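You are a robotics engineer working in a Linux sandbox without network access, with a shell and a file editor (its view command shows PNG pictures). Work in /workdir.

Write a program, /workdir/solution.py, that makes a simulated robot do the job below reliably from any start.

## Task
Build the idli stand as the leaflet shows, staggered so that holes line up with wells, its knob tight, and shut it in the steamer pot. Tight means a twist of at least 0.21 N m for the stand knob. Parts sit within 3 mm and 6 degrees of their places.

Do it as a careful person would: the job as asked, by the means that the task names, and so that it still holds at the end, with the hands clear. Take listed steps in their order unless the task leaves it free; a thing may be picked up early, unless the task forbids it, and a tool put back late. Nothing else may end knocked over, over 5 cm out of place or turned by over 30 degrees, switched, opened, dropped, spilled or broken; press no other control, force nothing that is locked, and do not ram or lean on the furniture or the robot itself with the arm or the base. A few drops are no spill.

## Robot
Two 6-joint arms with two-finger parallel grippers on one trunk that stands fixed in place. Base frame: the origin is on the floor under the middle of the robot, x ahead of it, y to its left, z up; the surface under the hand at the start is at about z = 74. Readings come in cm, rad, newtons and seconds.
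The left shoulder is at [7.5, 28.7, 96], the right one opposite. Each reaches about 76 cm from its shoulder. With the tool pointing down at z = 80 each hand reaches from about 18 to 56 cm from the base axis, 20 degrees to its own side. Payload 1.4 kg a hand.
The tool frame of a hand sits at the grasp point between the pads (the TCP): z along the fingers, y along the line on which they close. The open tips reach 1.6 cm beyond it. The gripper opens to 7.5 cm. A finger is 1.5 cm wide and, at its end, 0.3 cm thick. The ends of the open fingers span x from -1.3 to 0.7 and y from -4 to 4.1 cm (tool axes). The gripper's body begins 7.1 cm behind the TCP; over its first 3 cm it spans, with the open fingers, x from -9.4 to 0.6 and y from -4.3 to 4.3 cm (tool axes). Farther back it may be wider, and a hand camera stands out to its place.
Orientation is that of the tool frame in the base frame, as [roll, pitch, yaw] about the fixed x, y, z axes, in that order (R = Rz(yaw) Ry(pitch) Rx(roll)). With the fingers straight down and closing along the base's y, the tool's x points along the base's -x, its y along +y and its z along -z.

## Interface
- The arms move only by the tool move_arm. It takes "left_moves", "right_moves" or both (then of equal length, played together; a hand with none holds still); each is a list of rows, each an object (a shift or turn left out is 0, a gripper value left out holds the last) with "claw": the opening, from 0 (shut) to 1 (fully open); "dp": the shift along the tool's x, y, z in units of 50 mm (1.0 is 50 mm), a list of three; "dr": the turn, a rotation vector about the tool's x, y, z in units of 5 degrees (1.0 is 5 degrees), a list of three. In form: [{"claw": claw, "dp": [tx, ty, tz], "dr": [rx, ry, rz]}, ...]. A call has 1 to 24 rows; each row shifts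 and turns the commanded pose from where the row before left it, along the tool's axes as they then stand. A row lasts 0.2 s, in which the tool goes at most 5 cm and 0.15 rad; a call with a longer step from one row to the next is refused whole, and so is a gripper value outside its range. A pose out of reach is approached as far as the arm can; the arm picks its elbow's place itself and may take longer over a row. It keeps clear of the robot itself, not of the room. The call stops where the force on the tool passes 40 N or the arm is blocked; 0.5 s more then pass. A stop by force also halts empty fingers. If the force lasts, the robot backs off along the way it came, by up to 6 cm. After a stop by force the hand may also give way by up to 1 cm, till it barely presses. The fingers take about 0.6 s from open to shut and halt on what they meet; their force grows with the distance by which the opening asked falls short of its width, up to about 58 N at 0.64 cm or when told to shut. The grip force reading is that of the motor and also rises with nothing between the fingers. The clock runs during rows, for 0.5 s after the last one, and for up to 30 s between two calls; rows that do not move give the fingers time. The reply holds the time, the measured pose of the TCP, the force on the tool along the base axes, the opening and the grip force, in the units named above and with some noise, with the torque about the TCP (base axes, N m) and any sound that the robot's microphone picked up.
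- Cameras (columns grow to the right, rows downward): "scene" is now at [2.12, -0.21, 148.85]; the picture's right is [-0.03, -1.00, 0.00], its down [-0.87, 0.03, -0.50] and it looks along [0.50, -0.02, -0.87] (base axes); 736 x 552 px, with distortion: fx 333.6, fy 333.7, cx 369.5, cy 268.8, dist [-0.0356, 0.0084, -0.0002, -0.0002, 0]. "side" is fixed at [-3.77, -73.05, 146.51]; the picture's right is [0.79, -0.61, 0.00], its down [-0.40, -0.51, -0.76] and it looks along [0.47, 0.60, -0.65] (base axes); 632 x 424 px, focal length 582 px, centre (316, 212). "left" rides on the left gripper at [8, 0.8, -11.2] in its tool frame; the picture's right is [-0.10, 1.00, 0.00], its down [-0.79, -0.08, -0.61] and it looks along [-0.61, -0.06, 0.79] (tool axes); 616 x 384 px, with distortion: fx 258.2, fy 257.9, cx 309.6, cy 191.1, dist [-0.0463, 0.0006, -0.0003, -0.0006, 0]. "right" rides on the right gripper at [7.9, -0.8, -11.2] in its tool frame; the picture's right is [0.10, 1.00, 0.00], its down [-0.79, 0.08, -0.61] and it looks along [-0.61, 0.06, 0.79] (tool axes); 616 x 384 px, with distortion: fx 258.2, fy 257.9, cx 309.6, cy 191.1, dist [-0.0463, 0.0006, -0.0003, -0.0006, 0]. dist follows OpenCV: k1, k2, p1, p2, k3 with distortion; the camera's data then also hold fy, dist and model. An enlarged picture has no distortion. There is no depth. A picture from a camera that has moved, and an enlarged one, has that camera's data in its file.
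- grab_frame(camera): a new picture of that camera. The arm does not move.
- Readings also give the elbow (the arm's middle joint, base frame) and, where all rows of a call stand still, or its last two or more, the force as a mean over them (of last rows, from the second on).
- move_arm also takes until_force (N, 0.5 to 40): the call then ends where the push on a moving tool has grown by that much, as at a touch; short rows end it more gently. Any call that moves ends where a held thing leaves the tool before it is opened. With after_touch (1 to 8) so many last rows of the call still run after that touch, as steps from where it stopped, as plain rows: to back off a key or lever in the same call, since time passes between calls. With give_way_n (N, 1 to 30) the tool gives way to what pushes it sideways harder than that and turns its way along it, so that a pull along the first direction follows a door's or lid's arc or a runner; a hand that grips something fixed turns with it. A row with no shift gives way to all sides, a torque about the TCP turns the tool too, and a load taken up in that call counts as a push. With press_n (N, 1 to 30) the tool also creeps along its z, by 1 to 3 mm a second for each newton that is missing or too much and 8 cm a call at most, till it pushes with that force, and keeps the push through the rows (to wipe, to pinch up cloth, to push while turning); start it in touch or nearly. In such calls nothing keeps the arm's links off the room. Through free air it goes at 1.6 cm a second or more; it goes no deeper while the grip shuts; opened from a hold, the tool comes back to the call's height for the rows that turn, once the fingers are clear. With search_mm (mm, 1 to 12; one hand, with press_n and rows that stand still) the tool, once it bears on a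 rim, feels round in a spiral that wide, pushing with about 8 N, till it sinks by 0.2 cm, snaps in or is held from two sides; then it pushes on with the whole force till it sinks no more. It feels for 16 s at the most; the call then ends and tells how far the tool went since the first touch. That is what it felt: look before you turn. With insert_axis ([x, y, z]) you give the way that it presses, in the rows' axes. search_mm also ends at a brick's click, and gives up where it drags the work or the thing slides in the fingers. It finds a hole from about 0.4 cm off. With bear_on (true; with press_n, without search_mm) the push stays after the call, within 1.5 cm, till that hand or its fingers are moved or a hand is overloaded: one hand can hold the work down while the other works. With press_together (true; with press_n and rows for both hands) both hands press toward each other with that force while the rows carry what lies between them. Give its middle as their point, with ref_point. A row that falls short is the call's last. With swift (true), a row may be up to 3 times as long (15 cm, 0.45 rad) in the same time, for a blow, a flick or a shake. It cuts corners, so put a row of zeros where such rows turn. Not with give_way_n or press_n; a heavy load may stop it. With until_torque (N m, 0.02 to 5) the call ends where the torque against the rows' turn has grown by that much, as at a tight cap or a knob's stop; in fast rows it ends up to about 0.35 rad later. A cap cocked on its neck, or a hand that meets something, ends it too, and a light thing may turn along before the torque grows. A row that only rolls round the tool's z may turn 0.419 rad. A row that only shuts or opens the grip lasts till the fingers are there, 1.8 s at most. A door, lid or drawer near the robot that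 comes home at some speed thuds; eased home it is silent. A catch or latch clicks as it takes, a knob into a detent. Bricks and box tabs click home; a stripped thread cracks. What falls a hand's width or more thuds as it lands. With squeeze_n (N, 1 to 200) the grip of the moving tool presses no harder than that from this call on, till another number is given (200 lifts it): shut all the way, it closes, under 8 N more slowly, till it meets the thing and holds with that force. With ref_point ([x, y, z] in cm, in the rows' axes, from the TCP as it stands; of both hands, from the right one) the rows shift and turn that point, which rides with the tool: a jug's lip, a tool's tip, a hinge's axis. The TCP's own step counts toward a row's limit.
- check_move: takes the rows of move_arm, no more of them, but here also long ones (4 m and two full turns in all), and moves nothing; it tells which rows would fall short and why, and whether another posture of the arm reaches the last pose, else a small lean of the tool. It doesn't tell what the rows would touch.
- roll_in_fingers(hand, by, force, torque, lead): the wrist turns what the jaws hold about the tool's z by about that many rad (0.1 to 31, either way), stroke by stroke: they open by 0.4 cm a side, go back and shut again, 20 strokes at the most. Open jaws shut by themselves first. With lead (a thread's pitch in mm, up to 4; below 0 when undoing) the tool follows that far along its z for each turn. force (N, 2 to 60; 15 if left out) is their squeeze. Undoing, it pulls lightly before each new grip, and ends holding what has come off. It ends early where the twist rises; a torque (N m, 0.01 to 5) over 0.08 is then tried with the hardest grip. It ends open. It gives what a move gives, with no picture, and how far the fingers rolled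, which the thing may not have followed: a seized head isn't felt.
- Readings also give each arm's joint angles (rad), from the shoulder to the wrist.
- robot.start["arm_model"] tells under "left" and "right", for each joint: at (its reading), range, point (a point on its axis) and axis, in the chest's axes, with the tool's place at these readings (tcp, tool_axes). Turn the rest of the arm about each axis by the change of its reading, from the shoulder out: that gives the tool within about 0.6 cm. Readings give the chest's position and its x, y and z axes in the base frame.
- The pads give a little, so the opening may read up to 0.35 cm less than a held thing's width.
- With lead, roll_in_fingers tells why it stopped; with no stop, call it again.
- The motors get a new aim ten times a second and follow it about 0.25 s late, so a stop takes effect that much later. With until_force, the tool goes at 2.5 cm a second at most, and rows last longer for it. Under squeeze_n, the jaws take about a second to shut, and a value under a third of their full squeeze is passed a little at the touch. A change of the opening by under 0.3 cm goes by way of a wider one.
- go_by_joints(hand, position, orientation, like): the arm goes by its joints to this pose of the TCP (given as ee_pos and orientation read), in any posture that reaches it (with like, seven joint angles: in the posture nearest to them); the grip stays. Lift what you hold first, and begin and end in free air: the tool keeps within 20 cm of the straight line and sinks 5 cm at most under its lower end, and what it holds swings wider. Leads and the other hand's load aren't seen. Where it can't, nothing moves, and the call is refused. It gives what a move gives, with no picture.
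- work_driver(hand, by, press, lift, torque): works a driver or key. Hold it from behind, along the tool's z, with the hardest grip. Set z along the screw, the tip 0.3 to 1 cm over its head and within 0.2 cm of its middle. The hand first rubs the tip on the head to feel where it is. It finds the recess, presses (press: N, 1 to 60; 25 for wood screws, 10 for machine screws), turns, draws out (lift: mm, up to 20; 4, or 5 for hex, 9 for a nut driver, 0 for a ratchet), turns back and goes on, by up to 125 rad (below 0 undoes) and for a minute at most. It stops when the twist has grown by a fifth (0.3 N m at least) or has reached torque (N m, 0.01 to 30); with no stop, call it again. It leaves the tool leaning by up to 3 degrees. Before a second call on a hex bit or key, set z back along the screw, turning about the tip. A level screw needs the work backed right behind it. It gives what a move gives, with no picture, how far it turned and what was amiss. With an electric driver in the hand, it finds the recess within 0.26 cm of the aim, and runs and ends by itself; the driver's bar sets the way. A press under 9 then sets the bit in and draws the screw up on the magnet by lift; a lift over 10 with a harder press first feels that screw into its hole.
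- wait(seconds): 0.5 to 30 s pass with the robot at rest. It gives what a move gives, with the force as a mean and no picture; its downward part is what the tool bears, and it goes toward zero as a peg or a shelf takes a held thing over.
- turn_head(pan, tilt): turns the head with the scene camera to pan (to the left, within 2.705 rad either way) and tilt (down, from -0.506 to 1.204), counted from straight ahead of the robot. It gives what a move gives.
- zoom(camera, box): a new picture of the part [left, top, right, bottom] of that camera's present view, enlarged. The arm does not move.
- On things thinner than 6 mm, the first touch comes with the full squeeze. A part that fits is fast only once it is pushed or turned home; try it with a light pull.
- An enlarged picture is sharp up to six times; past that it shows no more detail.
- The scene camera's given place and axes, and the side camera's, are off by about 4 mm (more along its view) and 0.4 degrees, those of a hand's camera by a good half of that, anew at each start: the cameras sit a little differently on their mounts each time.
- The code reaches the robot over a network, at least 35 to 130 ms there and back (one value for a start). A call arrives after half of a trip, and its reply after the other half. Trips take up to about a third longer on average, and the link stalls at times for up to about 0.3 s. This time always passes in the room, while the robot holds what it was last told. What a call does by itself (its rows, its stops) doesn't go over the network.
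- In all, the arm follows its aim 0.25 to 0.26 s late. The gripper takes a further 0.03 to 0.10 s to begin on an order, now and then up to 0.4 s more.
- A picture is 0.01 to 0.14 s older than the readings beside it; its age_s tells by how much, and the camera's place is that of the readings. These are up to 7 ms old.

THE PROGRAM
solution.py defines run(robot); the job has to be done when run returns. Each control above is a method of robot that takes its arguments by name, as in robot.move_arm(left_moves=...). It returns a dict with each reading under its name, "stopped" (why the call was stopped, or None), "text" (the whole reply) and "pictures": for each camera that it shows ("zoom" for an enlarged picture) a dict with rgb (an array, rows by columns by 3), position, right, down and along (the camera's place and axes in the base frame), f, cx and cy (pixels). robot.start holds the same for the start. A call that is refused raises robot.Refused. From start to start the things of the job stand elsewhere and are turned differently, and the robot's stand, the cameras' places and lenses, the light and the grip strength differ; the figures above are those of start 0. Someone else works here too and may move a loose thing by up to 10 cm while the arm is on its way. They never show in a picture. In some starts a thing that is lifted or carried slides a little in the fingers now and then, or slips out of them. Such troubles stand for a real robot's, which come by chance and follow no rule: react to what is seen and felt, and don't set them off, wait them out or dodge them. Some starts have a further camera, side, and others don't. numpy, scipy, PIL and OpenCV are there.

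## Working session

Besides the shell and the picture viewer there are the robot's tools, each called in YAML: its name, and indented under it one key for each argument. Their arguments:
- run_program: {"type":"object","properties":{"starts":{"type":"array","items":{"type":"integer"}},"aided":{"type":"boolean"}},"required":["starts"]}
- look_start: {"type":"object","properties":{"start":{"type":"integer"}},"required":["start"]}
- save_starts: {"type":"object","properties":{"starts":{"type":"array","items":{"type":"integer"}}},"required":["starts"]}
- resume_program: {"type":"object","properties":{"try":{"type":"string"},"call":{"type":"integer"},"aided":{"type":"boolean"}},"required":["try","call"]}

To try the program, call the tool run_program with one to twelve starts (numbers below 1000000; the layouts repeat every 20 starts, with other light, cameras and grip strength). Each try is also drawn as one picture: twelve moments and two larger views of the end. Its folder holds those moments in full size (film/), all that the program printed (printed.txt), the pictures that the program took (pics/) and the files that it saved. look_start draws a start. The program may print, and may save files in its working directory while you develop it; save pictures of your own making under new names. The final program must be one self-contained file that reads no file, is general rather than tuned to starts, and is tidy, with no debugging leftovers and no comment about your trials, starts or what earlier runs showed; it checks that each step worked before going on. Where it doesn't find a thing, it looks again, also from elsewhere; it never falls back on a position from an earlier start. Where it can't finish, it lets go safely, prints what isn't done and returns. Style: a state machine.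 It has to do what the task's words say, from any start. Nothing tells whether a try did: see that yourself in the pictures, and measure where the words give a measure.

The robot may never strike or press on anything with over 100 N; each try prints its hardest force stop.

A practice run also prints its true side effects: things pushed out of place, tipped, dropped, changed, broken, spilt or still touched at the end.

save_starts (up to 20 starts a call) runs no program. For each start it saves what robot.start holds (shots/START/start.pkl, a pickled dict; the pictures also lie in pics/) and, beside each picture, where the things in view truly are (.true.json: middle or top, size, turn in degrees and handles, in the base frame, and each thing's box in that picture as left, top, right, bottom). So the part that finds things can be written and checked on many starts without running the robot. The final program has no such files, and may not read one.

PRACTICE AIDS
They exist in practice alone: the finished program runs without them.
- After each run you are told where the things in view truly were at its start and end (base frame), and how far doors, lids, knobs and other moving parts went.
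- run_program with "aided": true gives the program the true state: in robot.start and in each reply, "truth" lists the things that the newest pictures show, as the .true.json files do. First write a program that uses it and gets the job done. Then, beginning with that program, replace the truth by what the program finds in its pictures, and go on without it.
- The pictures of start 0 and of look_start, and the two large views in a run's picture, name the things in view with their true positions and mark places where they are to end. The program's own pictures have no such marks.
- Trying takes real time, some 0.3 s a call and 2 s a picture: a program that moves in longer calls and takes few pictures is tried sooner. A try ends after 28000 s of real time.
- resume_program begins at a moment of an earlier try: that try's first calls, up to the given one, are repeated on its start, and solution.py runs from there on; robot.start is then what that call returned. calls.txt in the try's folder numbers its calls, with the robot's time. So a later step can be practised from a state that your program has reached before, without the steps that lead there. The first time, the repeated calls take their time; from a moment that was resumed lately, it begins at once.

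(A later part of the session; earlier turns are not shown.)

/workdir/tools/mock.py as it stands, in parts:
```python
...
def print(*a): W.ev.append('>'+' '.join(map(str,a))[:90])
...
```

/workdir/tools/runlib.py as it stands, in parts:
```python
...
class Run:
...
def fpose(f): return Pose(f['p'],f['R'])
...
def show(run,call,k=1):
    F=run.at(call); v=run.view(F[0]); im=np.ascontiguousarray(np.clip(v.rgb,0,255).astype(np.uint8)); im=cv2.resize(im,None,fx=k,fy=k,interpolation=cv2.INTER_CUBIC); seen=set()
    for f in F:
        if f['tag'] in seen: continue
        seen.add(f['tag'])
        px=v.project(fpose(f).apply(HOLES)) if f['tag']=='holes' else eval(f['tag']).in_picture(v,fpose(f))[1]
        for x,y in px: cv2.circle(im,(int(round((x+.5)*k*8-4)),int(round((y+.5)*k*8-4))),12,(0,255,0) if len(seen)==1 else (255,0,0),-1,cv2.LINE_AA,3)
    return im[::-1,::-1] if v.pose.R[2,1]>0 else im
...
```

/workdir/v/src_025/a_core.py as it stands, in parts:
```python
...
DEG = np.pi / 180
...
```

```bash
cd /workdir && cat src/a_core.py src/b_vision.py src/c_things.py
```

```text
"""Builds an idli stand as its leaflet shows and shuts it in the steamer pot.

Lengths are in cm and angles in rad. The world frame is the robot's base frame as the head
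camera sees it, levelled on the plates that lie on the tray.
"""
import contextlib
import itertools
import time

import cv2
import numpy as np
from scipy.optimize import least_squares
from scipy.spatial import cKDTree
from scipy.spatial.transform import Rotation

UP = np.array([0.0, 0.0, 1.0])
DEG = np.pi / 180
TABLE = 74.0
TRAY_FLOOR = 0.4


class Trouble(Exception):
    """A step did not work; the state machine looks again and may try it anew."""


# ---------------------------------------------------------------- geometry

def rot_x(a):
    c, s = np.cos(a), np.sin(a)
    return np.array([[1.0, 0, 0], [0, c, -s], [0, s, c]])


def rot_y(a):
    c, s = np.cos(a), np.sin(a)
    return np.array([[c, 0, s], [0, 1.0, 0], [-s, 0, c]])


def rot_z(a):
    c, s = np.cos(a), np.sin(a)
    return np.array([[c, -s, 0], [s, c, 0], [0, 0, 1.0]])


def from_rotvec(v):
    return cv2.Rodrigues(np.asarray(v, float))[0]


def to_rotvec(m):
    return Rotation.from_matrix(m).as_rotvec()


def wrap(a, period=2 * np.pi):
    return (a + period / 2) % period - period / 2


def flat(v):
    """Length of the level part of a vector."""
    v = np.asarray(v)
    return np.hypot(v[..., 0], v[..., 1])


def bearing(v):
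    return np.arctan2(v[1], v[0])


def heading(a):
    return np.array([np.cos(a), np.sin(a), 0.0])


def ring(radius, z, count=12):
    angles = np.arange(count) * 2 * np.pi / count
    return np.column_stack([radius * np.cos(angles), radius * np.sin(angles), np.full(count, float(z))])


class Pose:
    """A rigid frame: its origin p and its axes, the columns of R."""

    def __init__(self, p, R=None):
        self.p = np.array(p, float)
        self.R = np.eye(3) if R is None else np.array(R, float)

    def __matmul__(self, other):
        return Pose(self.p + self.R @ other.p, self.R @ other.R)

    def inverse(self):
        return Pose(-self.R.T @ self.p, self.R.T)

    def apply(self, points):
        return np.asarray(points, float) @ self.R.T + self.p

    def local(self, points):
        return (np.asarray(points, float) - self.p) @ self.R

    def shifted(self, by):
        return Pose(self.p + by, self.R)

    def nudged(self, twist):
        """Shifted by twist[:3] and turned about its origin by twist[3:], along the world's axes."""
        return Pose(self.p + twist[:3], from_rotvec(twist[3:]) @ self.R)

    def twist_from(self, other):
        return np.r_[self.p - other.p, to_rotvec(self.R @ other.R.T)]

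    @property
    def yaw(self):
        return np.arctan2(self.R[1, 0] - self.R[0, 1], self.R[0, 0] + self.R[1, 1])

    @property
    def lean(self):
        return np.arccos(np.clip(self.R[2, 2], -1, 1))


def yawed(degrees):
    return [Pose(np.zeros(3), rot_z(angle * DEG)) for angle in degrees]


def leaning(radius, most, toward):
    """Poses of a disc that stands on its rim, leaning up to an angle every way that shows its face toward a direction."""
    poses = [Pose(radius * np.sin(lean) * UP, from_rotvec(lean * heading(direction)))
             for lean in np.arange(9 * DEG, most, 9 * DEG) for direction in np.arange(0, 360, 24) * DEG]
    return [pose for pose in poses if pose.R[:, 2] @ toward > 0.27 * np.linalg.norm(toward)]


def hand_axes(azimuth, tilt):
    """Tool axes with the fingers closing level and leaning from straight down toward an azimuth."""
    return rot_z(azimuth) @ rot_y(np.pi - tilt)


# ---------------------------------------------------------------- kinematics

UPPER_ARM = 26.4
FOREARM = np.array([-6.0, 0.0, 24.5])
WRIST_LINK = 7.4
WRIST_TO_TCP = np.array([4.41, 0.0, 16.63])
JOINT_LOW = np.array([-2.58, -1.535, 0.45, -1.535, -1.535, -2.059])
JOINT_HIGH = np.array([2.58, 2.059, 3.054, 1.535, 1.535, 2.059])


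def arm_frames(base, q):
    """Frames of the shoulder, the elbow, the two wrist joints and the TCP."""
    shoulder = Pose(base + 2.0 * heading(q[0]), rot_z(q[0]) @ rot_y(q[1]))
    elbow = Pose(shoulder.p + UPPER_ARM * shoulder.R[:, 2], shoulder.R @ rot_y(q[2]))
    pitch = Pose(elbow.apply(FOREARM), elbow.R @ rot_y(q[3]))
    wrist = Pose(pitch.p + WRIST_LINK * pitch.R[:, 2], pitch.R @ rot_x(q[4]) @ rot_z(q[5]))
    return shoulder, elbow, pitch, wrist, Pose(wrist.apply(WRIST_TO_TCP), wrist.R)


def arm_joints(base, tcp):
    """Joint angles for a pose of the TCP; out of reach the arm comes out stretched."""
    wrist = tcp.apply(-WRIST_TO_TCP) - base
    swing = bearing(wrist)
    m = rot_z(-swing) @ tcp.R
    pitch = np.arctan2(m[0, 2], m[2, 2]) % (2 * np.pi)
    out = flat(wrist) - 2.0 - WRIST_LINK * np.sin(pitch)
    up = wrist[2] - WRIST_LINK * np.cos(pitch)
    fore = np.hypot(FOREARM[0], FOREARM[2])
    cos_bend = (out ** 2 + up ** 2 - UPPER_ARM ** 2 - fore ** 2) / (2 * UPPER_ARM * fore)
    bend = np.arccos(np.clip(cos_bend, -1, 1))
    lift = np.arctan2(out, up) - np.arctan2(fore * np.sin(bend), UPPER_ARM + fore * np.cos(bend))
    elbow = bend - np.arctan2(FOREARM[0], FOREARM[2])
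    return np.array([swing, lift, elbow, pitch - lift - elbow,
                     -np.arcsin(np.clip(m[1, 2], -1, 1)), np.arctan2(m[1, 0], m[1, 1])])


# ---------------------------------------------------------------- pictures

def picture_pose(picture):
    axes = np.column_stack([picture["right"], picture["down"], picture["along"]])
    return Pose(picture["position"], Rotation.from_matrix(axes).as_matrix())


class View:
    """A picture with its camera's pose in the world."""

    def __init__(self, picture, pose):
        self.pose = pose
        self.rgb = np.ascontiguousarray(picture["rgb"], np.uint8)
        self.size = np.array(self.rgb.shape[1::-1])
        self.focal = np.array([picture["f"], picture.get("fy", picture["f"])], float)
        self.centre = np.array([picture["cx"], picture["cy"]], float)
        self.dist = np.array(picture.get("dist", np.zeros(5)), float)

    def project(self, points):
        local = self.pose.local(points)
        xy = local[..., :2] / np.maximum(local[..., 2:], 0.1)
        if self.dist.any():
            r2 = np.minimum((xy ** 2).sum(-1, keepdims=True), 3.0)
            xy = xy * (1 + self.dist[0] * r2 + self.dist[1] * r2 ** 2)
        return xy * self.focal + self.centre

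    def border(self, pixels):
        """How far pixels lie inside the picture."""
        return np.minimum(pixels, self.size - pixels).min(-1)

    def scale(self, point):
        """Pixels to the cm at a point."""
        return self.focal[0] / max(self.pose.local(point)[2], 1.0)

    def sample(self, pixels, image=None):
        pixels = np.asarray(pixels, np.float32)
        return cv2.remap(self.rgb if image is None else image, pixels[..., 0], pixels[..., 1],
                         cv2.INTER_LINEAR, borderMode=cv2.BORDER_REPLICATE).astype(np.float32)

    def grey(self, points):
        return self.sample(self.project(points)[None])[0].mean(1)

    def darkness(self, point, radius, other):
        """How much darker a level ring about a point is than another; 1 at most."""
        dark, bright = (np.median(self.grey(point + ring(size, 0, 24))) for size in (radius, other))
        return 1 - (dark + 5) / (bright + 5)

    def dark_spots(self, point):
        """Middles of the dark spots on bright ground that would be under 1 cm wide at a point."""
        grey, width = self.rgb.mean(2), max(9, self.scale(point))
        kernel = cv2.getStructuringElement(cv2.MORPH_ELLIPSE, (int(width) | 1,) * 2)
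        ground = cv2.morphologyEx(grey, cv2.MORPH_CLOSE, kernel)
        depth = ground - grey
        mask = (depth > 0.25 * ground) & (ground > 60)
        count, labels, stats, _ = cv2.connectedComponentsWithStats(mask.astype(np.uint8))
        rows, cols = np.nonzero(mask)
        label, weight = labels[rows, cols], depth[rows, cols]
        total = np.bincount(label, weight, count) + 1e-9
        middles = np.column_stack([np.bincount(label, weight * cols, count) / total,
                                   np.bincount(label, weight * rows, count) / total])
        w, h, area = stats[:, 2], stats[:, 3], stats[:, 4]
        return middles[(area >= 4) & (np.maximum(w, h) < width) & (area > 0.45 * w * h)]


def blurred(image, sigma):
    return cv2.GaussianBlur(image.astype(np.float32), (0, 0), sigma)


def edge_field(rgb, floor=3.0):
    """Each pixel's edge as a complex number: up to 1 long, at twice the angle of its gradient."""
    squares = grey = power = 0
    for channel in cv2.split(rgb):
        soft = blurred(channel, 0.8)
        square = (cv2.Sobel(soft, -1, 1, 0, scale=0.125) + 1j * cv2.Sobel(soft, -1, 0, 1, scale=0.125)) ** 2
        squares, power, grey = squares + square, power + np.abs(square), grey + soft / 3
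    return squares / (power + 3 * (floor * (0.3 + grey / 150)) ** 2)


def refine(view, pose, twist, points, targets, normals, noise, sigma):
    """Improves the twist of a frame so that its points fall on target pixels, along the normals."""
    for _ in range(3):
        moved = pose.nudged(twist)
        world = moved.apply(points)
        pixels = view.project(world)
        slope = np.column_stack([((view.project(world + 0.01 * axis) - pixels) * normals).sum(1) / 0.01
                                 for axis in np.eye(3)])
        jacobian = np.c_[slope, np.cross(world - moved.p, slope)] * sigma / noise
        miss = ((targets - pixels) * normals).sum(1) / noise
        weighted = jacobian.T / (1 + (miss / 2) ** 2)
        twist = twist + sigma * np.linalg.solve(weighted @ jacobian + np.eye(6), weighted @ miss - twist / sigma)
    return twist


def fit_spots(view, spots, pose, points, sigma, reach, rolls=(0.0,)):
    """Moves a frame till its points fall on spots in the picture.

    sigma holds the prior's six deviations, reach how many pixels the guess may be off and rolls
    the turns of the picture to try. Returns the frame and the mask of the points that were matched.
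    """
    scale = view.scale(pose.apply(points.mean(0)))
    best = pose, np.zeros(len(points), bool)
    if len(spots) < 6:
        return best
    tree, guess, leads = cKDTree(spots), view.project(pose.apply(points)), []
    for roll in rolls:
        rolled = (guess - guess.mean(0)) @ rot_z(roll)[:2, :2] + guess.mean(0)
        shifts = (spots[None] - rolled[:, None]).reshape(-1, 2)
        shifts = shifts[np.hypot(*shifts.T) < reach]
        if len(shifts):
            votes = cKDTree(shifts).query_ball_point(shifts, 0.35 * scale, return_length=True)
            for _ in range(3):
                shift = shifts[np.argmax(votes)]
                leads.append((votes.max(), rolled + shift))
                votes = np.where(np.hypot(*(shifts - shift).T) < 0.6 * scale, 0, votes)
    tight = max(1.2, 0.06 * scale)
    for _, pixels in sorted(leads, key=lambda lead: -lead[0])[:8]:
        twist = np.zeros(6)
        for gate in (0.45 * scale, 0.45 * scale, 0.4 * scale, 0.3 * scale, 0.15 * scale, tight):
            gap, nearest = tree.query(pixels)
            used = gap < gate
            if used.sum() < 5:
                break
            twist = refine(view, pose, twist, points[used].repeat(2, 0), spots[nearest[used]].repeat(2, 0),
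                           np.tile(np.eye(2), (used.sum(), 1)), 0.25 * gate, sigma)
            pixels = view.project(pose.nudged(twist).apply(points))
        else:
            used = tree.query(pixels)[0] < tight
            if used.sum() > best[1].sum():
                best = pose.nudged(twist), used
    return best


class Outline:
    """The edges that a round thing shows.

    An arc (radius, height, bulge, first, last) runs between two angles, in degrees from its point
    nearest the camera, on both sides; a bead's outline bulges out, or in, by the bead's radius.
    A wall (radius, low, high) gives the two upright edges of a cylinder. Or else bright discs
    (middle, radius) lie round the axis and tell how the thing is turned. grain is the finest detail
    that counts; turns are the changes of a guessed pose that a search tries.
    """

    def __init__(self, grain, arcs=(), walls=(), discs=(), turns=None):
        self.grain, self.arcs, self.walls, self.discs, self.turns = grain, arcs, walls, discs, turns or yawed([0])
        self.shows_yaw = bool(discs or turns)
        self.middle = np.mean([arc[1] for arc in arcs] + [middle[2] for middle, _ in discs]) * UP

    def seen_from(self, eye):
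        """Points on the edges and the edges' directions, for a camera at a point of the thing's frame."""
        points, tangents = [], []
        for radius, height, bulge, first, last in self.arcs:
            count = int(np.clip((last - first) * DEG * radius / (3 * self.grain), 3, 60))
            angles = (first + (last - first) * (np.arange(count) + 0.5) / count) * DEG
            angles = bearing(eye) + np.r_[angles, -angles]
            out = np.column_stack([np.cos(angles), np.sin(angles), 0 * angles])
            middle, along = radius * out + height * UP, np.cross(UP, out)
            across = np.cross(along, eye - middle) * np.sign(eye[2] - height)
            points.append(middle + bulge * across / np.linalg.norm(across, axis=1, keepdims=True))
            tangents.append(along)
        for radius, low, high in self.walls:
            heights = np.linspace(low, high, int(np.clip((high - low) / (3 * self.grain), 3, 30)))
            for side in (-1, 1):
                foot = radius * heading(bearing(eye) + side * np.arccos(min(radius / flat(eye), 1)))
                points.append(foot + heights[:, None] * UP)
                tangents.append(np.tile(UP, (len(heights), 1)))
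        for middle, radius in self.discs:
            points.append(middle + ring(radius, 0, 40))
            tangents.append(np.cross(UP, ring(1, 0, 40)))
        return np.vstack(points), np.vstack(tangents)

    def in_picture(self, view, pose):
        """The edges' points in the thing's frame, their pixels and their normals in the picture."""
        points, tangents = self.seen_from(pose.local(view.pose.p))
        pixels = view.project(pose.apply(points))
        along = view.project(pose.apply(points + 0.01 * tangents)) - pixels
        return points, pixels, along[:, ::-1] * [1, -1] / (np.linalg.norm(along, axis=1, keepdims=True) + 1e-9)

    def search(self, view, pose, reach):
        """The turned pose and the shift in the picture, up to a reach in cm, that lay the outline best on edges."""
        scale = view.scale(pose.apply(self.middle))
        shrink = max(self.grain * scale / 1.2, 1.0)
        span = int(reach * scale / shrink) + 1
        field = edge_field(cv2.resize(view.rgb, None, fx=1 / shrink, fy=1 / shrink, interpolation=cv2.INTER_AREA))
        field = np.pad(field, 2 * span + 2)
        poses = [pose @ turn for turn in self.turns]
        totals = np.zeros((len(poses), 2 * span + 1, 2 * span + 1))
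        for turned, total in zip(poses, totals):
            _, pixels, normals = self.in_picture(view, turned)
            corners = np.round((pixels + 0.5) / shrink - 0.5).astype(int) + span + 2
            for (x, y), slant in zip(corners, (normals @ [1, -1j]) ** 2):
                window = field[max(y, 0):y + 2 * span + 1, max(x, 0):x + 2 * span + 1]
                if window.shape == total.shape:
                    total += (window * slant).real
        offsets = np.moveaxis(np.mgrid[-span:span + 1, -span:span + 1][::-1], 0, -1)
        totals *= 1 - 0.15 * (offsets ** 2).sum(-1) / span ** 2
        best, row, column = np.unravel_index(np.argmax(totals), totals.shape)
        return poses[best], offsets[row, column] * shrink

    def fit(self, view, pose, sigma, reach):
        """Moves a pose till the outline lies on the picture's edges; also tells what share of it does."""
        grain = max(self.grain * view.scale(pose.apply(self.middle)), 1.2)
        sigma = sigma if self.shows_yaw else np.r_[sigma[:5], 1e-3]
        soft = blurred(view.rgb, max(0.25 * grain, 0.7))
        (pose, shift), twist, share = self.search(view, pose, reach), np.zeros(6), 0.0
        for gate in np.array([7.0, 5.0, 3.0] * bool(self.discs) + [2.0, 2.0, 1.5, 1.0, 0.7, 0.5]) * grain:
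            points, pixels, normals = self.in_picture(view, pose.nudged(twist))
            pixels, shift = pixels + shift, 0
            offsets, found = nearest_edges(view, soft, pixels, normals, gate, bool(self.discs))
            if found.sum() < 8:
                return pose, 0.0
            share = found.mean()
            twist = refine(view, pose, twist, points[found], (pixels + offsets[:, None] * normals)[found],
                           normals[found], 0.4 * gate, sigma)
        return pose.nudged(twist), share


class LyingOutline(Outline):
    """The edges of a sleeve that lies along the x axis of its frame, about the origin."""

    def __init__(self, grain, radius, length, turns):
        super().__init__(grain, [(radius, length / 2, 0, 0, 180), (radius, -length / 2, 0, 0, 85)],
                         [(radius, -0.45 * length, 0.45 * length)] * 2, turns=turns)

    def seen_from(self, eye):
        axes = rot_y(np.copysign(np.pi / 2, eye[0]))
        return [vectors @ axes.T for vectors in super().seen_from(eye @ axes)]


def nearest_edges(view, image, pixels, normals, gate, rising):
    """For each pixel, how far along its normal a clear edge that runs its way lies, and whether one does.

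    With rising, only edges count across which the picture gets brighter along the normal.
    """
    steps = np.linspace(-gate - 1.5, gate + 1.5, 31)
    line = pixels[:, None] + steps[:, None] * normals[:, None]

    def slope(direction):
        ahead, behind = (view.sample(line + sign * direction[:, None], image) for sign in (0.7, -0.7))
        return (ahead - behind) / (0.3 + (ahead + behind).mean(2, keepdims=True) / 300)

    across, along = slope(normals), slope(normals[:, ::-1] * [1, -1])
    across, along = np.linalg.norm(np.maximum(across, 0) if rising else across, axis=2), np.linalg.norm(along, axis=2)
    before, here, after = across[:, :-2], across[:, 1:-1], across[:, 2:]
    peaks = (here >= before) & (here > after) & (here > 4.0) & (along[:, 1:-1] < 0.55 * here)
    offsets = steps[1:-1] + (steps[1] - steps[0]) * (after - before) / np.maximum(4 * here - 2 * (before + after), 1e-6)
    merit = np.where(peaks & (np.abs(offsets) < gate), np.sqrt(here) * np.exp(-(offsets / (gate + 1)) ** 2), 0)
    best = np.arange(len(pixels)), merit.argmax(1)
    return offsets[best], (merit[best] > 0) & (view.border(pixels) > gate + 2)


class Chart:
    """The table from straight above, put together from enlarged pictures taken from one place."""

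    CORNER, CELL, SHAPE = np.array([10.0, -80.0]), 0.1, (900, 1400)

    def __init__(self, views):
        self.views, self.eye, self.fields = views, views[0].pose.p, {}
        self.rgb = np.zeros(self.SHAPE + (3,), np.uint8)
        to_table = np.array([[0, self.CELL, self.CORNER[0]], [self.CELL, 0, self.CORNER[1]], [0, 0, TABLE]])
        for view in views:
            lens = np.array([[view.focal[0], 0, view.centre[0]], [0, view.focal[1], view.centre[1]], [0, 0, 1]])
            warp = lens @ view.pose.R.T @ (to_table - np.outer(self.eye, [0, 0, 1]))
            cv2.warpPerspective(view.rgb, warp, self.SHAPE[::-1], self.rgb,
                                cv2.INTER_LINEAR | cv2.WARP_INVERSE_MAP, cv2.BORDER_TRANSPARENT)

    def swell(self, height):
        """How much larger than life the chart shows what is at a height over the table."""
        return (self.eye[2] - TABLE) / (self.eye[2] - TABLE - height)

    def field(self, shrink):
        if shrink not in self.fields:
            small = cv2.resize(self.rgb, None, fx=1 / shrink, fy=1 / shrink, interpolation=cv2.INTER_AREA)
            self.fields[shrink] = edge_field(small, 3.0 * shrink ** 0.5)
        return self.fields[shrink]

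    def rings(self, radii, height, shrink):
        """For each cell, how clearly level rings at a height show about it, from 0 to 1."""
        radii = np.array(radii) * self.swell(height) / (self.CELL * shrink)
        half = int(radii.max()) + 3
        rows, cols = np.mgrid[-half:half + 1, -half:half + 1]
        weight = sum(np.exp(-(np.hypot(rows, cols) - radius) ** 2 / 0.8) for radius in radii)
        kernel = weight / weight.sum() * np.exp(2j * np.arctan2(rows, cols))
        field = self.field(shrink)
        return sum(cv2.filter2D(part(field), -1, part(kernel), borderType=cv2.BORDER_CONSTANT)
                   for part in (np.real, np.imag))

    def peaks(self, score, height, least, apart):
        """Where the feet of the things stand that score best, with their scores."""
        shrink = self.SHAPE[0] / len(score)
        size = int(apart / (self.CELL * shrink)) | 1
        cells = np.argwhere((score > least) & (score == cv2.dilate(score, np.ones((size, size)))))
        places = self.CORNER + ((cells + 0.5) * shrink - 0.5) * self.CELL
        places = self.eye[:2] + (places - self.eye[:2]) / self.swell(height)
        return sorted(((score[tuple(cell)], np.r_[place, TABLE]) for cell, place in zip(cells, places)),
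                      key=lambda peak: -peak[0])

    def bare_table(self, seeds):
        """For every other cell, whether it shows the same even surface as most of a ring of seeds."""
        small = cv2.resize(self.rgb, None, fx=0.5, fy=0.5, interpolation=cv2.INTER_AREA)
        logs = np.log(blurred(small, 0.8) + 16)
        tones = np.dstack([logs.mean(2), 2 * (logs[..., 0] - logs[..., 2])])
        rough = np.linalg.norm(cv2.morphologyEx(tones, cv2.MORPH_GRADIENT, np.ones((3, 3))), axis=2)
        even = cv2.erode((rough < 0.17).astype(np.uint8), np.ones((3, 3)))
        labels = cv2.connectedComponents(even, connectivity=4)[1]
        keep = []
        for points in seeds:
            cells = np.clip((points[:, :2] - self.CORNER) / (2 * self.CELL), 0, np.array(even.shape) - 1).astype(int)
            keep.append(np.bincount(labels[cells[:, 0], cells[:, 1]], minlength=2)[1:].argmax() + 1)
        return np.isin(labels, keep)


# ---------------------------------------------------------------- the things

ROD_TOP = 16.3
COLLAR_TOP = 1.6
SPACER_HEIGHT = 2.0
HUB_HEIGHT = 1.3
TIER = SPACER_HEIGHT + HUB_HEIGHT
TIERS = 4
KNOB_SEAT = COLLAR_TOP + TIERS * TIER
THREAD_LENGTH = 0.6  # from where the knob rests on the thread to its seat
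WELL_DEPTH = 1.0
PLATE_RADIUS = 7.65
POT_RIM = 15.5
POT_FLOOR = 0.4
LID_SEAT = 14.7
STAGGER, PLATE_PERIOD = 60 * DEG, 120 * DEG
WELLS = [4.35 * heading(angle * DEG) + 0.02 * UP for angle in (60, 180, 300)]
HOLES = np.array([radius * heading((angle + group) * DEG) + 0.1 * UP for group in (0, 120, 240)
                  for radius, angle in [(4.0, 0), (5.2, -8), (5.2, 8), (6.4, -14), (6.4, 0), (6.4, 14)]])


class Kind:
    """A round part; heights count from its foot, a plate's from the foot of its hub.

    body lists (radius, top) of upright cylinders that enclose it and hull (radius, height) of the
    rings that lead when it is carried. outline is what the head sees of it and handle what a hand's
    camera sees. The fingers' tips take it at the height grip, where it is width thick; they open
    wider by slack.
    """

    def __init__(self, name, body, hull=(), outline=None, handle=None, grip=0.0, width=0.0, squeeze=0.0, weight=0.0,
                 slack=1.5):
        self.name, self.body, self.outline, self.handle = name, body, outline, handle or outline
        self.grip, self.width, self.squeeze, self.weight = grip, width, squeeze, weight
        self.hull = np.vstack([np.zeros((0, 3))] + [ring(r, z, 20 if r > 2 else 4) for r, z in hull])
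        self.radius = max(radius for radius, _ in body)
        self.opening, self.small = width + slack, self.radius < 2


ROD_END = [(0.197, 16.3, 0, 0, 180), (0.197, 16.3, 0, 90, 180)]
ROD = Outline(0.025, ROD_END + [(0.287, 14.7, 0, 0, 70), (0.287, 14.7, 0, 5, 65)], [(0.29, 14.0, 16.1)])
ROD_IN_HUB = Outline(0.03, ROD_END + [(0.88, KNOB_SEAT, 0, 0, 150)], [(0.29, 15.0, 16.1), (0.9, 13.8, 14.7)])
THREADED_SPACER = Outline(0.04, [(0.765, 1.97, 0, 0, 150)], [(0.792, 0.3, 1.9)])
BARE_SEAT = Outline(0.04, [(0.377, 0, 0, 0, 100)], [(0.293, 0.2, 1.9)])
SPACER = Kind(
    "spacer", [(0.8, SPACER_HEIGHT)], [(0.8, 0)],
    Outline(0.06, [(0.762, 1.97, 0, 0, 180), (0.395, 1.97, 0, 0, 180)]),
    Outline(0.04, [(0.783, 1.97, 0, 0, 180), (0.377, 1.97, 0, 0, 180), (0.795, 0, 0, 0, 80)], [(0.792, 0.1, 1.9)]),
    grip=1.1, width=1.6, squeeze=30, weight=0.2)
LYING_SPACER = Kind(  # its heights count from its middle
    "lying spacer", [(1.25, 0.8)], [(1.2, -0.76)],
    LyingOutline(0.06, 0.78, 1.98, yawed(range(-90, 90, 10))), LyingOutline(0.05, 0.78, 1.98, yawed([-8, 0, 8])),
    grip=-0.6, width=1.6, squeeze=30, weight=0.2, slack=2.2)
PLATE = Kind(
    "plate", [(PLATE_RADIUS, 0.3), (0.9, HUB_HEIGHT)], [(PLATE_RADIUS, -0.2), (6.0, -WELL_DEPTH)],
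    Outline(0.08, discs=[(well, 2.635) for well in WELLS], turns=yawed(range(-60, 60, 3))),
    grip=0.4, width=1.8, squeeze=50, weight=1.3)
KNOB = Kind(
    "knob", [(1.5, 3.3)], [(1.0, 0)],
    Outline(0.1, [(1.315, 2.962, 0.16, 90, 180), (1.478, 1.874, 0, 0, 80)], [(1.51, 1.95, 2.85)]),
    Outline(0.06, [(1.315, 2.962, 0.16, 90, 180), (1.478, 1.874, 0, 0, 80), (0.874, 0, 0, 0, 80)],
            [(1.51, 1.95, 2.85), (0.851, 0.1, 1.0)]),
    grip=1.7, width=3.0, squeeze=40, weight=0.2)
LID = Kind(
    "lid", [(9.1, 1.6), (7.5, 3.2), (5.0, 4.7), (1.7, 8.0)], [(9.1, 0)],
    Outline(0.1, [(8.99, 0.885, 0.123, 0, 130), (8.99, 0.885, -0.123, 0, 110), (1.22, 7.22, 0.35, 80, 180)]),
    Outline(0.04, [(1.228, 7.185, 0.35, 90, 180), (1.354, 6.27, 0.2, 0, 90)], [(1.56, 6.5, 7.1)]),
    grip=6.0, width=3.2, squeeze=50, weight=2.2)
POT = Kind(
    "pot", [(9.1, POT_RIM)], outline=Outline(0.1, [(8.895, 15.44, 0.174, 0, 180), (8.895, 15.44, -0.174, 0, 180)]))
POT_HANDLE = Kind("pot handle", [(2.4, 13.5)])
STAND = Kind(
    "stand", [(5.6, 0.6), (1.0, COLLAR_TOP), (0.8, ROD_TOP)], [(5.6, 0), (PLATE_RADIUS, 2.6)],
    Outline(0.08, [(5.41, 0.33, 0, 0, 180), (0.82, 1.66, 0, 0, 130)], [(0.29, 4, 16)]), ROD,
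    grip=ROD_TOP - 1.2, width=0.6, squeeze=58, weight=1.0)
BUILT_STAND = Kind(  # its heights count from the foot of its knob
    "built stand", [(PLATE_RADIUS, -1.0), (1.5, 3.3)], [(5.6, -KNOB_SEAT), (PLATE_RADIUS, -12.0), (PLATE_RADIUS, -6.0)],
    KNOB.handle, grip=1.9, width=3.0, squeeze=58, weight=6.3)


class Thing:
    def __init__(self, kind, pose):
        self.kind, self.pose = kind, pose

    @property
    def p(self):
        return self.pose.p

    def cylinders(self):
        return [(*self.pose.apply(top * UP)[:2], radius, self.pose.apply(top * UP)[2] + radius * np.sin(self.pose.lean))
                for radius, top in self.kind.body]


def plate_height(tier):
    """Of a plate's hub over the stand's foot; the lowest plate is tier 1."""
    return COLLAR_TOP + tier * TIER - HUB_HEIGHT


def deviations(level, height, lean, yaw=1e-3):
    return np.array([level, level, height, lean, lean, yaw])
```

```bash
cd /workdir && cat tools/spy.py v/reg.py tools/ed.py; awk '$1>=600' runs/025_start132/log.txt | cut -c1-260 | head -40
```

```text
# ======================= dev logging
import builtins, pickle
np.set_printoptions(precision=2, suppress=True, linewidth=220)
_log = open('log.txt', 'w'); _T0 = time.time(); FITS = []; STATES = {}
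LIMIT = globals().get('LIMIT', 1500)
def log(*a): builtins.print(*a, file=_log, flush=True)
class Halt(BaseException): pass
class Spy:
    def __init__(s, robot, n=0):
        s.r = robot; s.start = robot.start; s.Refused = robot.Refused; s.n = n; s.t = robot.start['time']; s.truth = robot.start.get('truth') or []; s.pic = 0
    def __getattr__(s, name):
        def call(**kw):
            s.n += 1
            try: r = getattr(s.r, name)(**kw)
            except s.Refused as e: log('  REFUSED', s.n, name, e); raise
            s.t = r.get('time') or s.t
            if r.get('pictures'): s.pic = s.n
            if r.get('pictures') and 'truth' in r: s.truth = r['truth']
            extra = [l for l in r['text'].split('\n') if l and not l.startswith(('left_', 'right_', 'left joints', 'right joints', 'chest', 'head', 'time', 'stops so far'))]
            if name not in ('zoom', 'grab_frame') and (r.get('stopped') or extra) and 'every row is in reach' not in r['text']: log('  !', s.n, name, r.get('stopped'), extra)
            if s.t > LIMIT: raise Halt
            return r
        return call
TN = {'lying spacer': 'spacer sleeve', 'spacer': 'spacer sleeve', 'plate': 'idli plate', 'knob': 'stand knob', 'lid': 'steamer lid', 'pot': 'steamer pot', 'stand': 'idli stand', 'built stand': 'stand knob'}
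def err(kind, pose):
    T = [t for t in SPY.truth if t['name'] == TN.get(kind.name)]
    if not T: return ''
    f = lambda t: np.r_[t['centre'][:2], t['foot_top_z'][1] - (HUB_HEIGHT if kind is PLATE else kind.body[-1][1])]
    t = min(T, key=lambda t: np.linalg.norm(f(t) - pose.p))
    return 'ERR %s%s tilt %s' % (pose.p - f(t), ' yaw %.0f' % (wrap(pose.yaw - (t['yaw'] + 30) * DEG, PLATE_PERIOD) / DEG) if kind is PLATE else '', t.get('tilt'))
def ps(pose): return '%s yaw %.0f lean %.1f' % (pose.p, pose.yaw / DEG, pose.lean / DEG)
def st(arm, pose=None): return stance(arm, pose or arm.goal) * [1, 1 / DEG, 1, 1 / DEG, 1 / DEG]
def wrapm(cls, name, before=None, after=None):
    f = getattr(cls, name)
    def g(*a, **k):
        if before: before(*a, **k)
        r = f(*a, **k)
        if after: after(r, *a, **k)
        return r
    g.__name__ = name; setattr(cls, name, g)
VERBOSE = [False]
def keep(tag, view, guess, sigma, reach, r):
    FITS.append(dict(tag=tag, call=getattr(view, 'call', 0), vp=view.pose.p, vR=view.pose.R, gp=guess.p, gR=guess.R, sigma=sigma, reach=reach, p=r[0].p, R=r[0].R, share=r[1]))
    if VERBOSE[0]: log('      fit', tag, 'pic', getattr(view, 'call', 0), 'moved', r[0].p - guess.p, 'lean %.1f yaw %.0f' % (r[0].lean / DEG, r[0].yaw / DEG), 'share %.2f' % r[1])
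wrapm(View, '__init__', after=lambda r, v, *a: setattr(v, 'call', SPY.pic))
ONAME = {id(ROD): 'ROD', id(ROD_IN_HUB): 'ROD_IN_HUB', id(THREADED_SPACER): 'THREADED_SPACER', id(BARE_SEAT): 'BARE_SEAT'}
for _k in 'SPACER LYING_SPACER PLATE KNOB LID POT STAND'.split():
    ONAME.setdefault(id(globals()[_k].outline), _k + '.outline'); ONAME.setdefault(id(globals()[_k].handle), _k + '.handle')
    if globals()[_k] in NEAR_RIM: ONAME[id(NEAR_RIM[globals()[_k]])] = 'NEAR_RIM[%s]' % _k
wrapm(Outline, 'fit', after=lambda r, o, *a: keep(ONAME.get(id(o), '?'), *a, r))
def save_state(job):
    pp = lambda p: p and (p.p, p.R)
    STATES[SPY.n] = dict(level=pp(job.head.level), lens=pp(job.head.lens.pose), back=job.back, stagger=pp(job.stagger),
        flags={k: v for k, v in vars(job).items() if isinstance(v, (bool, int, float, np.bool_)) and k != 'back'}, taken=job.taken and (job.taken.kind.name, pp(job.taken.pose)), delivery=job.delivery and job.delivery.__name__,
        arms=[dict(error=a.error, aim=pp(a.aim), goal=pp(a.goal), trim=a.trim, weight=a.weight, parked=a.parked, reading=pp(a.reading), opening=a.opening, load=a.load and (a.load.kind.name, pp(a.load.pose))) for a in job.arms])
def enter(name):
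    def f(job, *a):
        VERBOSE[0] = name not in ('look', 'begin', 'search')
        log('== %s call %d t %.0f real %.0f cpu %.0f' % (name, SPY.n, SPY.t, time.time() - _T0, time.process_time()), *a)
        if name == 'pick': log('   ', job.plan[0].kind.name, job.plan[0].p, job.plan[1].side, st(job.plan[1], job.plan[2]), '->', job.delivery.__name__)
    return f
for _n in 'begin calibrate look search pick thread restagger draw_near put_in_pot cover set_aside reach_knob screw tighten recover give_up finish'.split(): wrapm(Job, _n, before=enter(_n))
def scene_start(sc, *a):
    if JOB[0] and not JOB[0].uncalibrated: save_state(JOB[0]); log('    state at call', SPY.n)
def scene_log(r, sc, *a):
    log('    scene tiers', sc.tiers, 'top_spacer', sc.top_spacer, 'covered', sc.covered, 'plates', len(sc.plates), 'spacers', len(sc.spacers), 'knob', bool(sc.knob))
    seen = []
    for t in [t for t in (sc.stand, sc.top_plate, sc.top_knob, sc.pot, sc.lid, sc.knob) if t] + sc.spacers + sc.plates:
        key = (t.kind.name, *np.round(t.p * 2))
        if not any(k[0] == key[0] and np.abs(np.subtract(k[1:], key[1:])).max() <= 1 for k in LAST) or t is sc.top_plate: log('      ', t.kind.name, ps(t.pose))
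        seen.append(key)
    LAST[:] = seen
LAST = []; JOB = [None]
wrapm(Scene, '__init__', before=scene_start); wrapm(Scene, 'gather', after=scene_log)
wrapm(Job, 'sight', after=lambda r, j, arm, t: log('    sight', t.kind.name, r.p, 'off', r.p - t.p, err(t.kind, r)))
wrapm(Job, 'track', after=lambda r, j, arm, v: log('    track', r, ps(arm.load_pose), err(arm.load.kind, arm.load_pose)))
wrapm(Job, 'find_rod', after=lambda r, j, arm: log('    rod', r, 'off', r - j.scene.stand.p - ROD_TOP * UP, st(arm), err(STAND, Pose(r - ROD_TOP * UP))))
wrapm(Job, 'line_up', after=lambda r, j, arm, *a: log('    lined', arm.load_pose.p - r.p))
wrapm(Job, 'slip_on', after=lambda r, j, arm, at: log('    slip_on', r, arm.load_pose.p - at.p))
wrapm(Arm, 'take_readings', after=lambda r, a, reply: setattr(a, 'force', np.array(reply[a.side + '_force'])))
wrapm(Arm, 'bear', after=lambda r, a, w: log('    bear %.1f' % w, SPY.n, lagtxt(a)))
wrapm(Arm, 'release', after=lambda r, a, w: log('    release', SPY.n, 'opening %.2f' % a.opening, lagtxt(a)))
lagtxt = lambda a: '%s lag %s F %s T %s' % (a.pose.p, a.lag / [1, 1, 1, DEG, DEG, DEG], a.force, a.torque)
wrapm(Arm, 'settle', after=lambda r, a, *k: log('    settle', SPY.n, lagtxt(a), 'trim', a.trim[:3]))
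wrapm(Arm, 'slide', after=lambda r, a, *k, **kw: log('    slide', SPY.n, lagtxt(a)))
wrapm(Arm, 'turn_about', after=lambda r, a, p, ang, *k, **kw: log('    turn %.0f' % (ang / DEG), SPY.n, lagtxt(a)))
wrapm(Arm, 'grip', after=lambda r, a, *k, **kw: log('    grip', SPY.n, 'opening %.2f' % a.opening, lagtxt(a)))
wrapm(Arm, 'calibrate', after=lambda r, a, s: log('    cal', a.side, r, a.error / np.r_[[DEG] * 6, [1] * 6, [DEG] * 7] if len(s) > 5 else ''))
def resume(job, s):
    P = lambda t: t and Pose(*t); K = {k.name: k for k in (LYING_SPACER, SPACER, PLATE, KNOB, LID, STAND, BUILT_STAND)}
    job.head.level, job.head.lens.pose, job.back, job.stagger = P(s['level']), P(s['lens']), s['back'], P(s['stagger'])
    vars(job).update(s['flags']); job.uncalibrated = []; job.delivery = s['delivery'] and getattr(job, s['delivery']); job.taken = s['taken'] and Thing(K[s['taken'][0]], P(s['taken'][1]))
    for a, d in zip(job.arms, s['arms']):
        vars(a).update(d); a.aim, a.goal, a.reading = P(d['aim']), P(d['goal']), P(d['reading']); a.load = d['load'] and Thing(K[d['load'][0]], P(d['load'][1]))
    Job.begin = lambda self: self.look
    job.scene = type('Before', (), dict(overviews=[]))
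def made(r, job, robot):
    JOB[0] = job
    if 'RESUME' in globals(): resume(job, RESUME)
wrapm(Job, '__init__', after=made)
_run = run
def run(robot):
    global SPY
    SPY = Spy(robot, globals().get('CALL', 0))
    if 'RESUME' in globals(): SPY.start = START
    try: _run(SPY)
    except Halt: builtins.print('dev halt')
    except Exception:
        import traceback; log(traceback.format_exc()); builtins.print('CRASH', traceback.format_exc()[-400:])
    finally:
        log('END call %d t %.0f real %.0f cpu %.0f' % (SPY.n, SPY.t, time.time() - _T0, time.process_time()))
        s0 = dict(SPY.start, pictures={k: dict(p, rgb=np.zeros_like(p['rgb'])) for k, p in SPY.start['pictures'].items()})
        import zlib
        open('dev.pkl', 'wb').write(zlib.compress(pickle.dumps(dict(fits=FITS, states=STATES, start=s0))))
wrapm(Scene, 'find_fallen', after=lambda r, sc: log('    fallen?', [(t.kind.name, ps(t.pose)) for t in sc.plates + [sc.lid] if t and t.pose.lean > 5 * DEG]) if any(t and t.pose.lean > 5 * DEG for t in sc.plates + [sc.lid]) else None)
exec(open('/workdir/tools/runlib.py').read())
import gc,re
for n in sys.argv[1:]:
    if not os.path.exists(f'runs/{n}/dev.pkl'): continue
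    R=Run(n); L=open(f'runs/{n}/log.txt').read().split('\n'); bad=0
    for c in R.dev['states']:
        i=L.index('    state at call %d'%c); old=L[i+1].strip()
        try:
            j=replay(R,c); sc=j.scene
            new=' '.join(map(str,('scene tiers', sc.tiers, 'top_spacer', sc.top_spacer, 'covered', sc.covered, 'plates', len(sc.plates), 'spacers', len(sc.spacers), 'knob', bool(sc.knob))))
        except Exception as e: new=repr(e)
        if new!=old: print(n,c,[(a,x,y) for a,x,y in zip(old.split()[:-1],old.split()[1:],new.split()[1:]) if x!=y] or new,[(t.kind.name,t.p.round(1)) for t in sc.small_parts],flush=True)
        del j; gc.collect()
    print(n,'done',len(R.dev['states']),flush=True)
def sub(f,a,b,n=1):
    f='/workdir/'+f; s=open(f).read(); assert s.count(a)>=1,(f,a); assert n==0 or s.count(a)==1,('many',f,a); open(f,'w').write(s.replace(a,b))
def between(f,a,b,new):
    f='/workdir/'+f; s=open(f).read(); i=s.index(a); j=s.index(b,i); open(f,'w').write(s[:i]+new+s[j:])
A,B,C,D,E,F,G=['src/'+n+'.py' for n in 'a_core b_vision c_things d_arm e_plan f_scene g_job'.split()]
== begin call 0 t 0 real 0 cpu 1
    scene tiers 0 top_spacer False covered False plates 4 spacers 3 knob True
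       stand [35.11  8.86 74.58] yaw 0 lean 0.4
       pot [ 54.09 -16.86  74.49] yaw -0 lean 0.5
       lid [ 36.84 -28.63  75.2 ] yaw -0 lean 4.0
       knob [26.07  1.9  74.2 ] yaw -0 lean 0.0
       spacer [53.98  2.41 74.21] yaw 0 lean 0.1
       spacer [26.05 -5.69 74.2 ] yaw 0 lean 0.0
       spacer [25.95  5.9  74.2 ] yaw 0 lean 0.0
       plate [37.37 27.37 75.99] yaw -36 lean 0.2
       plate [55.48 27.09 75.89] yaw -51 lean 0.3
       plate [37.68 45.48 75.99] yaw -61 lean 0.2
       plate [55.75 45.16 75.95] yaw 19 lean 0.2
    scene tiers 0 top_spacer False covered False plates 4 spacers 3 knob True
== calibrate call 52 t 9 real 117 cpu 8
    cal left [0.06] 
    cal left [0.71 0.71] 
    cal left [0.46 0.82 0.7 ] 
    cal left [0.61 0.99 0.39 0.4 ] 
    cal left [0.44 1.23 0.68 1.39 1.32] 
    cal left [0.6  1.44 0.73 1.13 1.23 1.16] [-0.01 -0.7   0.48  4.59  0.99  1.34  2.22  0.39 -0.28  0.28 -0.06 -0.02 -0.11 -0.26  0.02  0.2   0.48  0.51  0.01]
    cal left [0.55 1.39 0.65 1.25 1.12 1.23 1.5 ] [-0.07 -0.69  0.52  4.7   0.96  1.28  2.24  0.41 -0.29  0.3  -0.06 -0.01 -0.07 -0.29  0.02  0.24  0.39  0.42 -0.  ]
    cal left [0.55 1.39 0.65 1.25 1.12 1.23 1.5 ] [-0.07 -0.69  0.52  4.7   0.96  1.28  2.24  0.41 -0.29  0.3  -0.06 -0.01 -0.07 -0.29  0.02  0.24  0.39  0.42 -0.  ]
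== calibrate call 68 t 46 real 159 cpu 10
    cal right [0.04] 
    cal right [0.59 0.59] 
    cal right [0.91 1.59 1.25] 
    cal right [1.2  1.9  1.17 0.85] 
    cal right [1.65 2.18 0.8  0.58 1.71] 
    cal right [1.83 2.12 0.72 0.6  1.6  1.81] [-0.12 -0.16 -0.24  1.49  0.55  1.88  0.41  0.03 -0.06  0.32  0.11 -0.24  0.12 -0.17 -0.02  0.25  0.37  0.37 -0.1 ]
    cal right [1.89 2.05 0.76 0.59 1.76 1.17 2.77] [-0.11 -0.04 -0.22  1.39  0.6   1.88  0.31  0.01 -0.05  0.32  0.04 -0.23  0.1  -0.17 -0.    0.25  0.32  0.37 -0.02]
    cal right [1.89 2.05 0.76 0.59 1.76 1.17 2.77] [-0.11 -0.04 -0.22  1.39  0.6   1.88  0.31  0.01 -0.05  0.32  0.04 -0.23  0.1  -0.17 -0.    0.25  0.32  0.37 -0.02]
== look call 85 t 78 real 202 cpu 12
    state at call 85
    scene tiers 0 top_spacer False covered False plates 4 spacers 4 knob True
       spacer [ 33.31 -20.42  74.2 ] yaw 0 lean 0.0
== pick call 103 t 78 real 236 cpu 15
    spacer [26.02  5.8  74.2 ] left [ 31.44 -50.4   75.3  -44.97  47.01] -> thread
    settle 105 [26.01  5.58 78.38] lag [ 0.01  0.19 -0.08  0.2   0.    0.1 ] F [ 0.6 -0.4  1.5] T [ 0.04  0.09 -0.03] trim [0. 0. 0.]
      fit SPACER.handle pic 106 moved [-0.06  0.11 -0.15] lean 0.3 yaw -0 share 0.87
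```

```bash
cd /workdir && grep -n "state at call 6[0-9][0-9]" -A8 runs/025_start132/log.txt | cut -c1-200 | head -60; cat > v/p1.py <<'E'
exec(open('/workdir/tools/runlib.py').read())
R=Run('025_start132')
fs=[f for f in R.fits if 626<f['call']<650 and f['tag'] in('LID.outline','POT.outline','PLATE.outline','KNOB.outline')]
for f in fs: print(f['call'],f['tag'],f['p'].round(2),round(f['share'],2),round(fpose(f).lean/DEG,1))
c=[f['call'] for f in fs if f['tag']=='LID.outline'][0]
cv2.imwrite('v/p1.png',show(R,c,2)[...,::-1])
E
python3 v/p1.py
```

```text
655:    state at call 626
656-    scene tiers 0 top_spacer False covered True plates 0 spacers 0 knob True
657-       lid [ 54.7  -17.04  88.25] yaw 0 lean 0.3
658-       knob [ 42.76 -35.78  74.2 ] yaw 0 lean 0.0
659-== pick call 646 t 683 real 1955 cpu 57
660-    lid [ 54.7  -17.04  88.25] right [50.37 14.9  94.25 -0.01 39.75] -> set_aside
661-    settle 647 [ 54.61 -16.83  97.42] lag [ 0.06 -0.2  -0.17 -0.1   0.27  0.17] F [ 1.1 -0.3  1.3] T [-0.02  0.09  0.04] trim [0. 0. 0.]
662-      fit LID.handle pic 648 moved [-0.07  0.56  0.42] lean 0.2 yaw -0 share 0.42
663-    sight lid [ 54.63 -16.48  88.67] off [-0.07  0.56  0.42] 
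--
673:    state at call 654
674-    scene tiers 0 top_spacer False covered True plates 0 spacers 0 knob True
675-== pick call 673 t 702 real 2001 cpu 61
676-    lid [ 54.69 -17.03  88.26] right [50.67 14.91 94.26 -0.   62.74] -> set_aside
677-    settle 674 [ 55.01 -16.82  97.34] lag [-0.05 -0.13 -0.08 -0.02  0.17  0.38] F [3.5 1.2 2.2] T [ 0.    0.14 -0.06] trim [0. 0. 0.]
678-      fit LID.handle pic 675 moved [-0.58 -0.3   0.93] lean 0.2 yaw 0 share 0.16
679-== recover call 675 t 710 real 2007 cpu 61 the lid is not where it was
680-    bear 0.0 675 [ 54.89 -16.72  97.24] lag [ 0.07 -0.24  0.02 -0.02  0.07  0.26] F [3.5 1.2 2.2] T [ 0.    0.14 -0.06]
681-    release 676 opening 6.17 [ 54.98 -16.75  97.27] lag [-0.02 -0.2  -0.   -0.05  0.04 -0.06] F [-0.2  0.1 -0.2] T [-0.03  0.    0.02]
--
683:    state at call 677
684-    scene tiers 0 top_spacer False covered True plates 0 spacers 0 knob True
685-== pick call 696 t 716 real 2044 cpu 65
686-    lid [ 54.68 -17.03  88.27] right [50.45 14.91 94.27 -0.   46.76] -> set_aside
687-    settle 697 [ 54.76 -16.84  97.32] lag [-0.02 -0.17 -0.05 -0.14  0.1  -0.02] F [ 0.4 -0.2  1. ] T [0.   0.06 0.01] trim [0. 0. 0.]
688-      fit LID.handle pic 698 moved [-0.4   0.33  0.34] lean 0.3 yaw -0 share 0.36
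689-== recover call 698 t 725 real 2051 cpu 65 the lid is not where it was
690-    bear 0.0 698 [ 54.68 -16.85  97.32] lag [ 0.07 -0.17 -0.05 -0.12  0.05  0.05] F [ 0.4 -0.2  1. ] T [0.   0.06 0.01]
691-    release 699 opening 6.17 [ 54.77 -16.96  97.16] lag [-0.03 -0.05  0.11 -0.13 -0.19  0.13] F [-2.1 -0.1 -0.4] T [-0.03 -0.02 -0.01]
631 POT.outline [ 54.4  -16.91  74.  ] 0.89 0.2
632 LID.outline [ 54.7  -17.04  88.25] 0.77 0.3
633 PLATE.outline [ 33.17 -26.87  87.98] 0.08 3.5
634 PLATE.outline [ 36.22 -31.61  81.19] 0.2 4.1
633 PLATE.outline [ 34.46 -29.9   84.62] 0.22 1.2
634 PLATE.outline [ 35.13 -30.68  83.11] 0.22 3.0
634 PLATE.outline [ 38.21 -33.28  74.34] 0.21 2.4
633 KNOB.outline [ 42.76 -35.78  74.2 ] 0.67 0.0
635 KNOB.outline [37.08 -1.82 74.2 ] 0.43 0.0
636 KNOB.outline [19.73 45.   74.2 ] 0.0 0.0
633 KNOB.outline [ 40.77 -35.24  74.2 ] 0.4 0.0
637 KNOB.outline [22.24 37.42 74.2 ] 0.33 0.0
637 KNOB.outline [22.43 35.13 74.2 ] 0.3 0.0
638 KNOB.outline [19.96 28.65 74.2 ] 0.3 0.0
639 KNOB.outline [19.76 -1.82 74.2 ] 0.27 0.0
```

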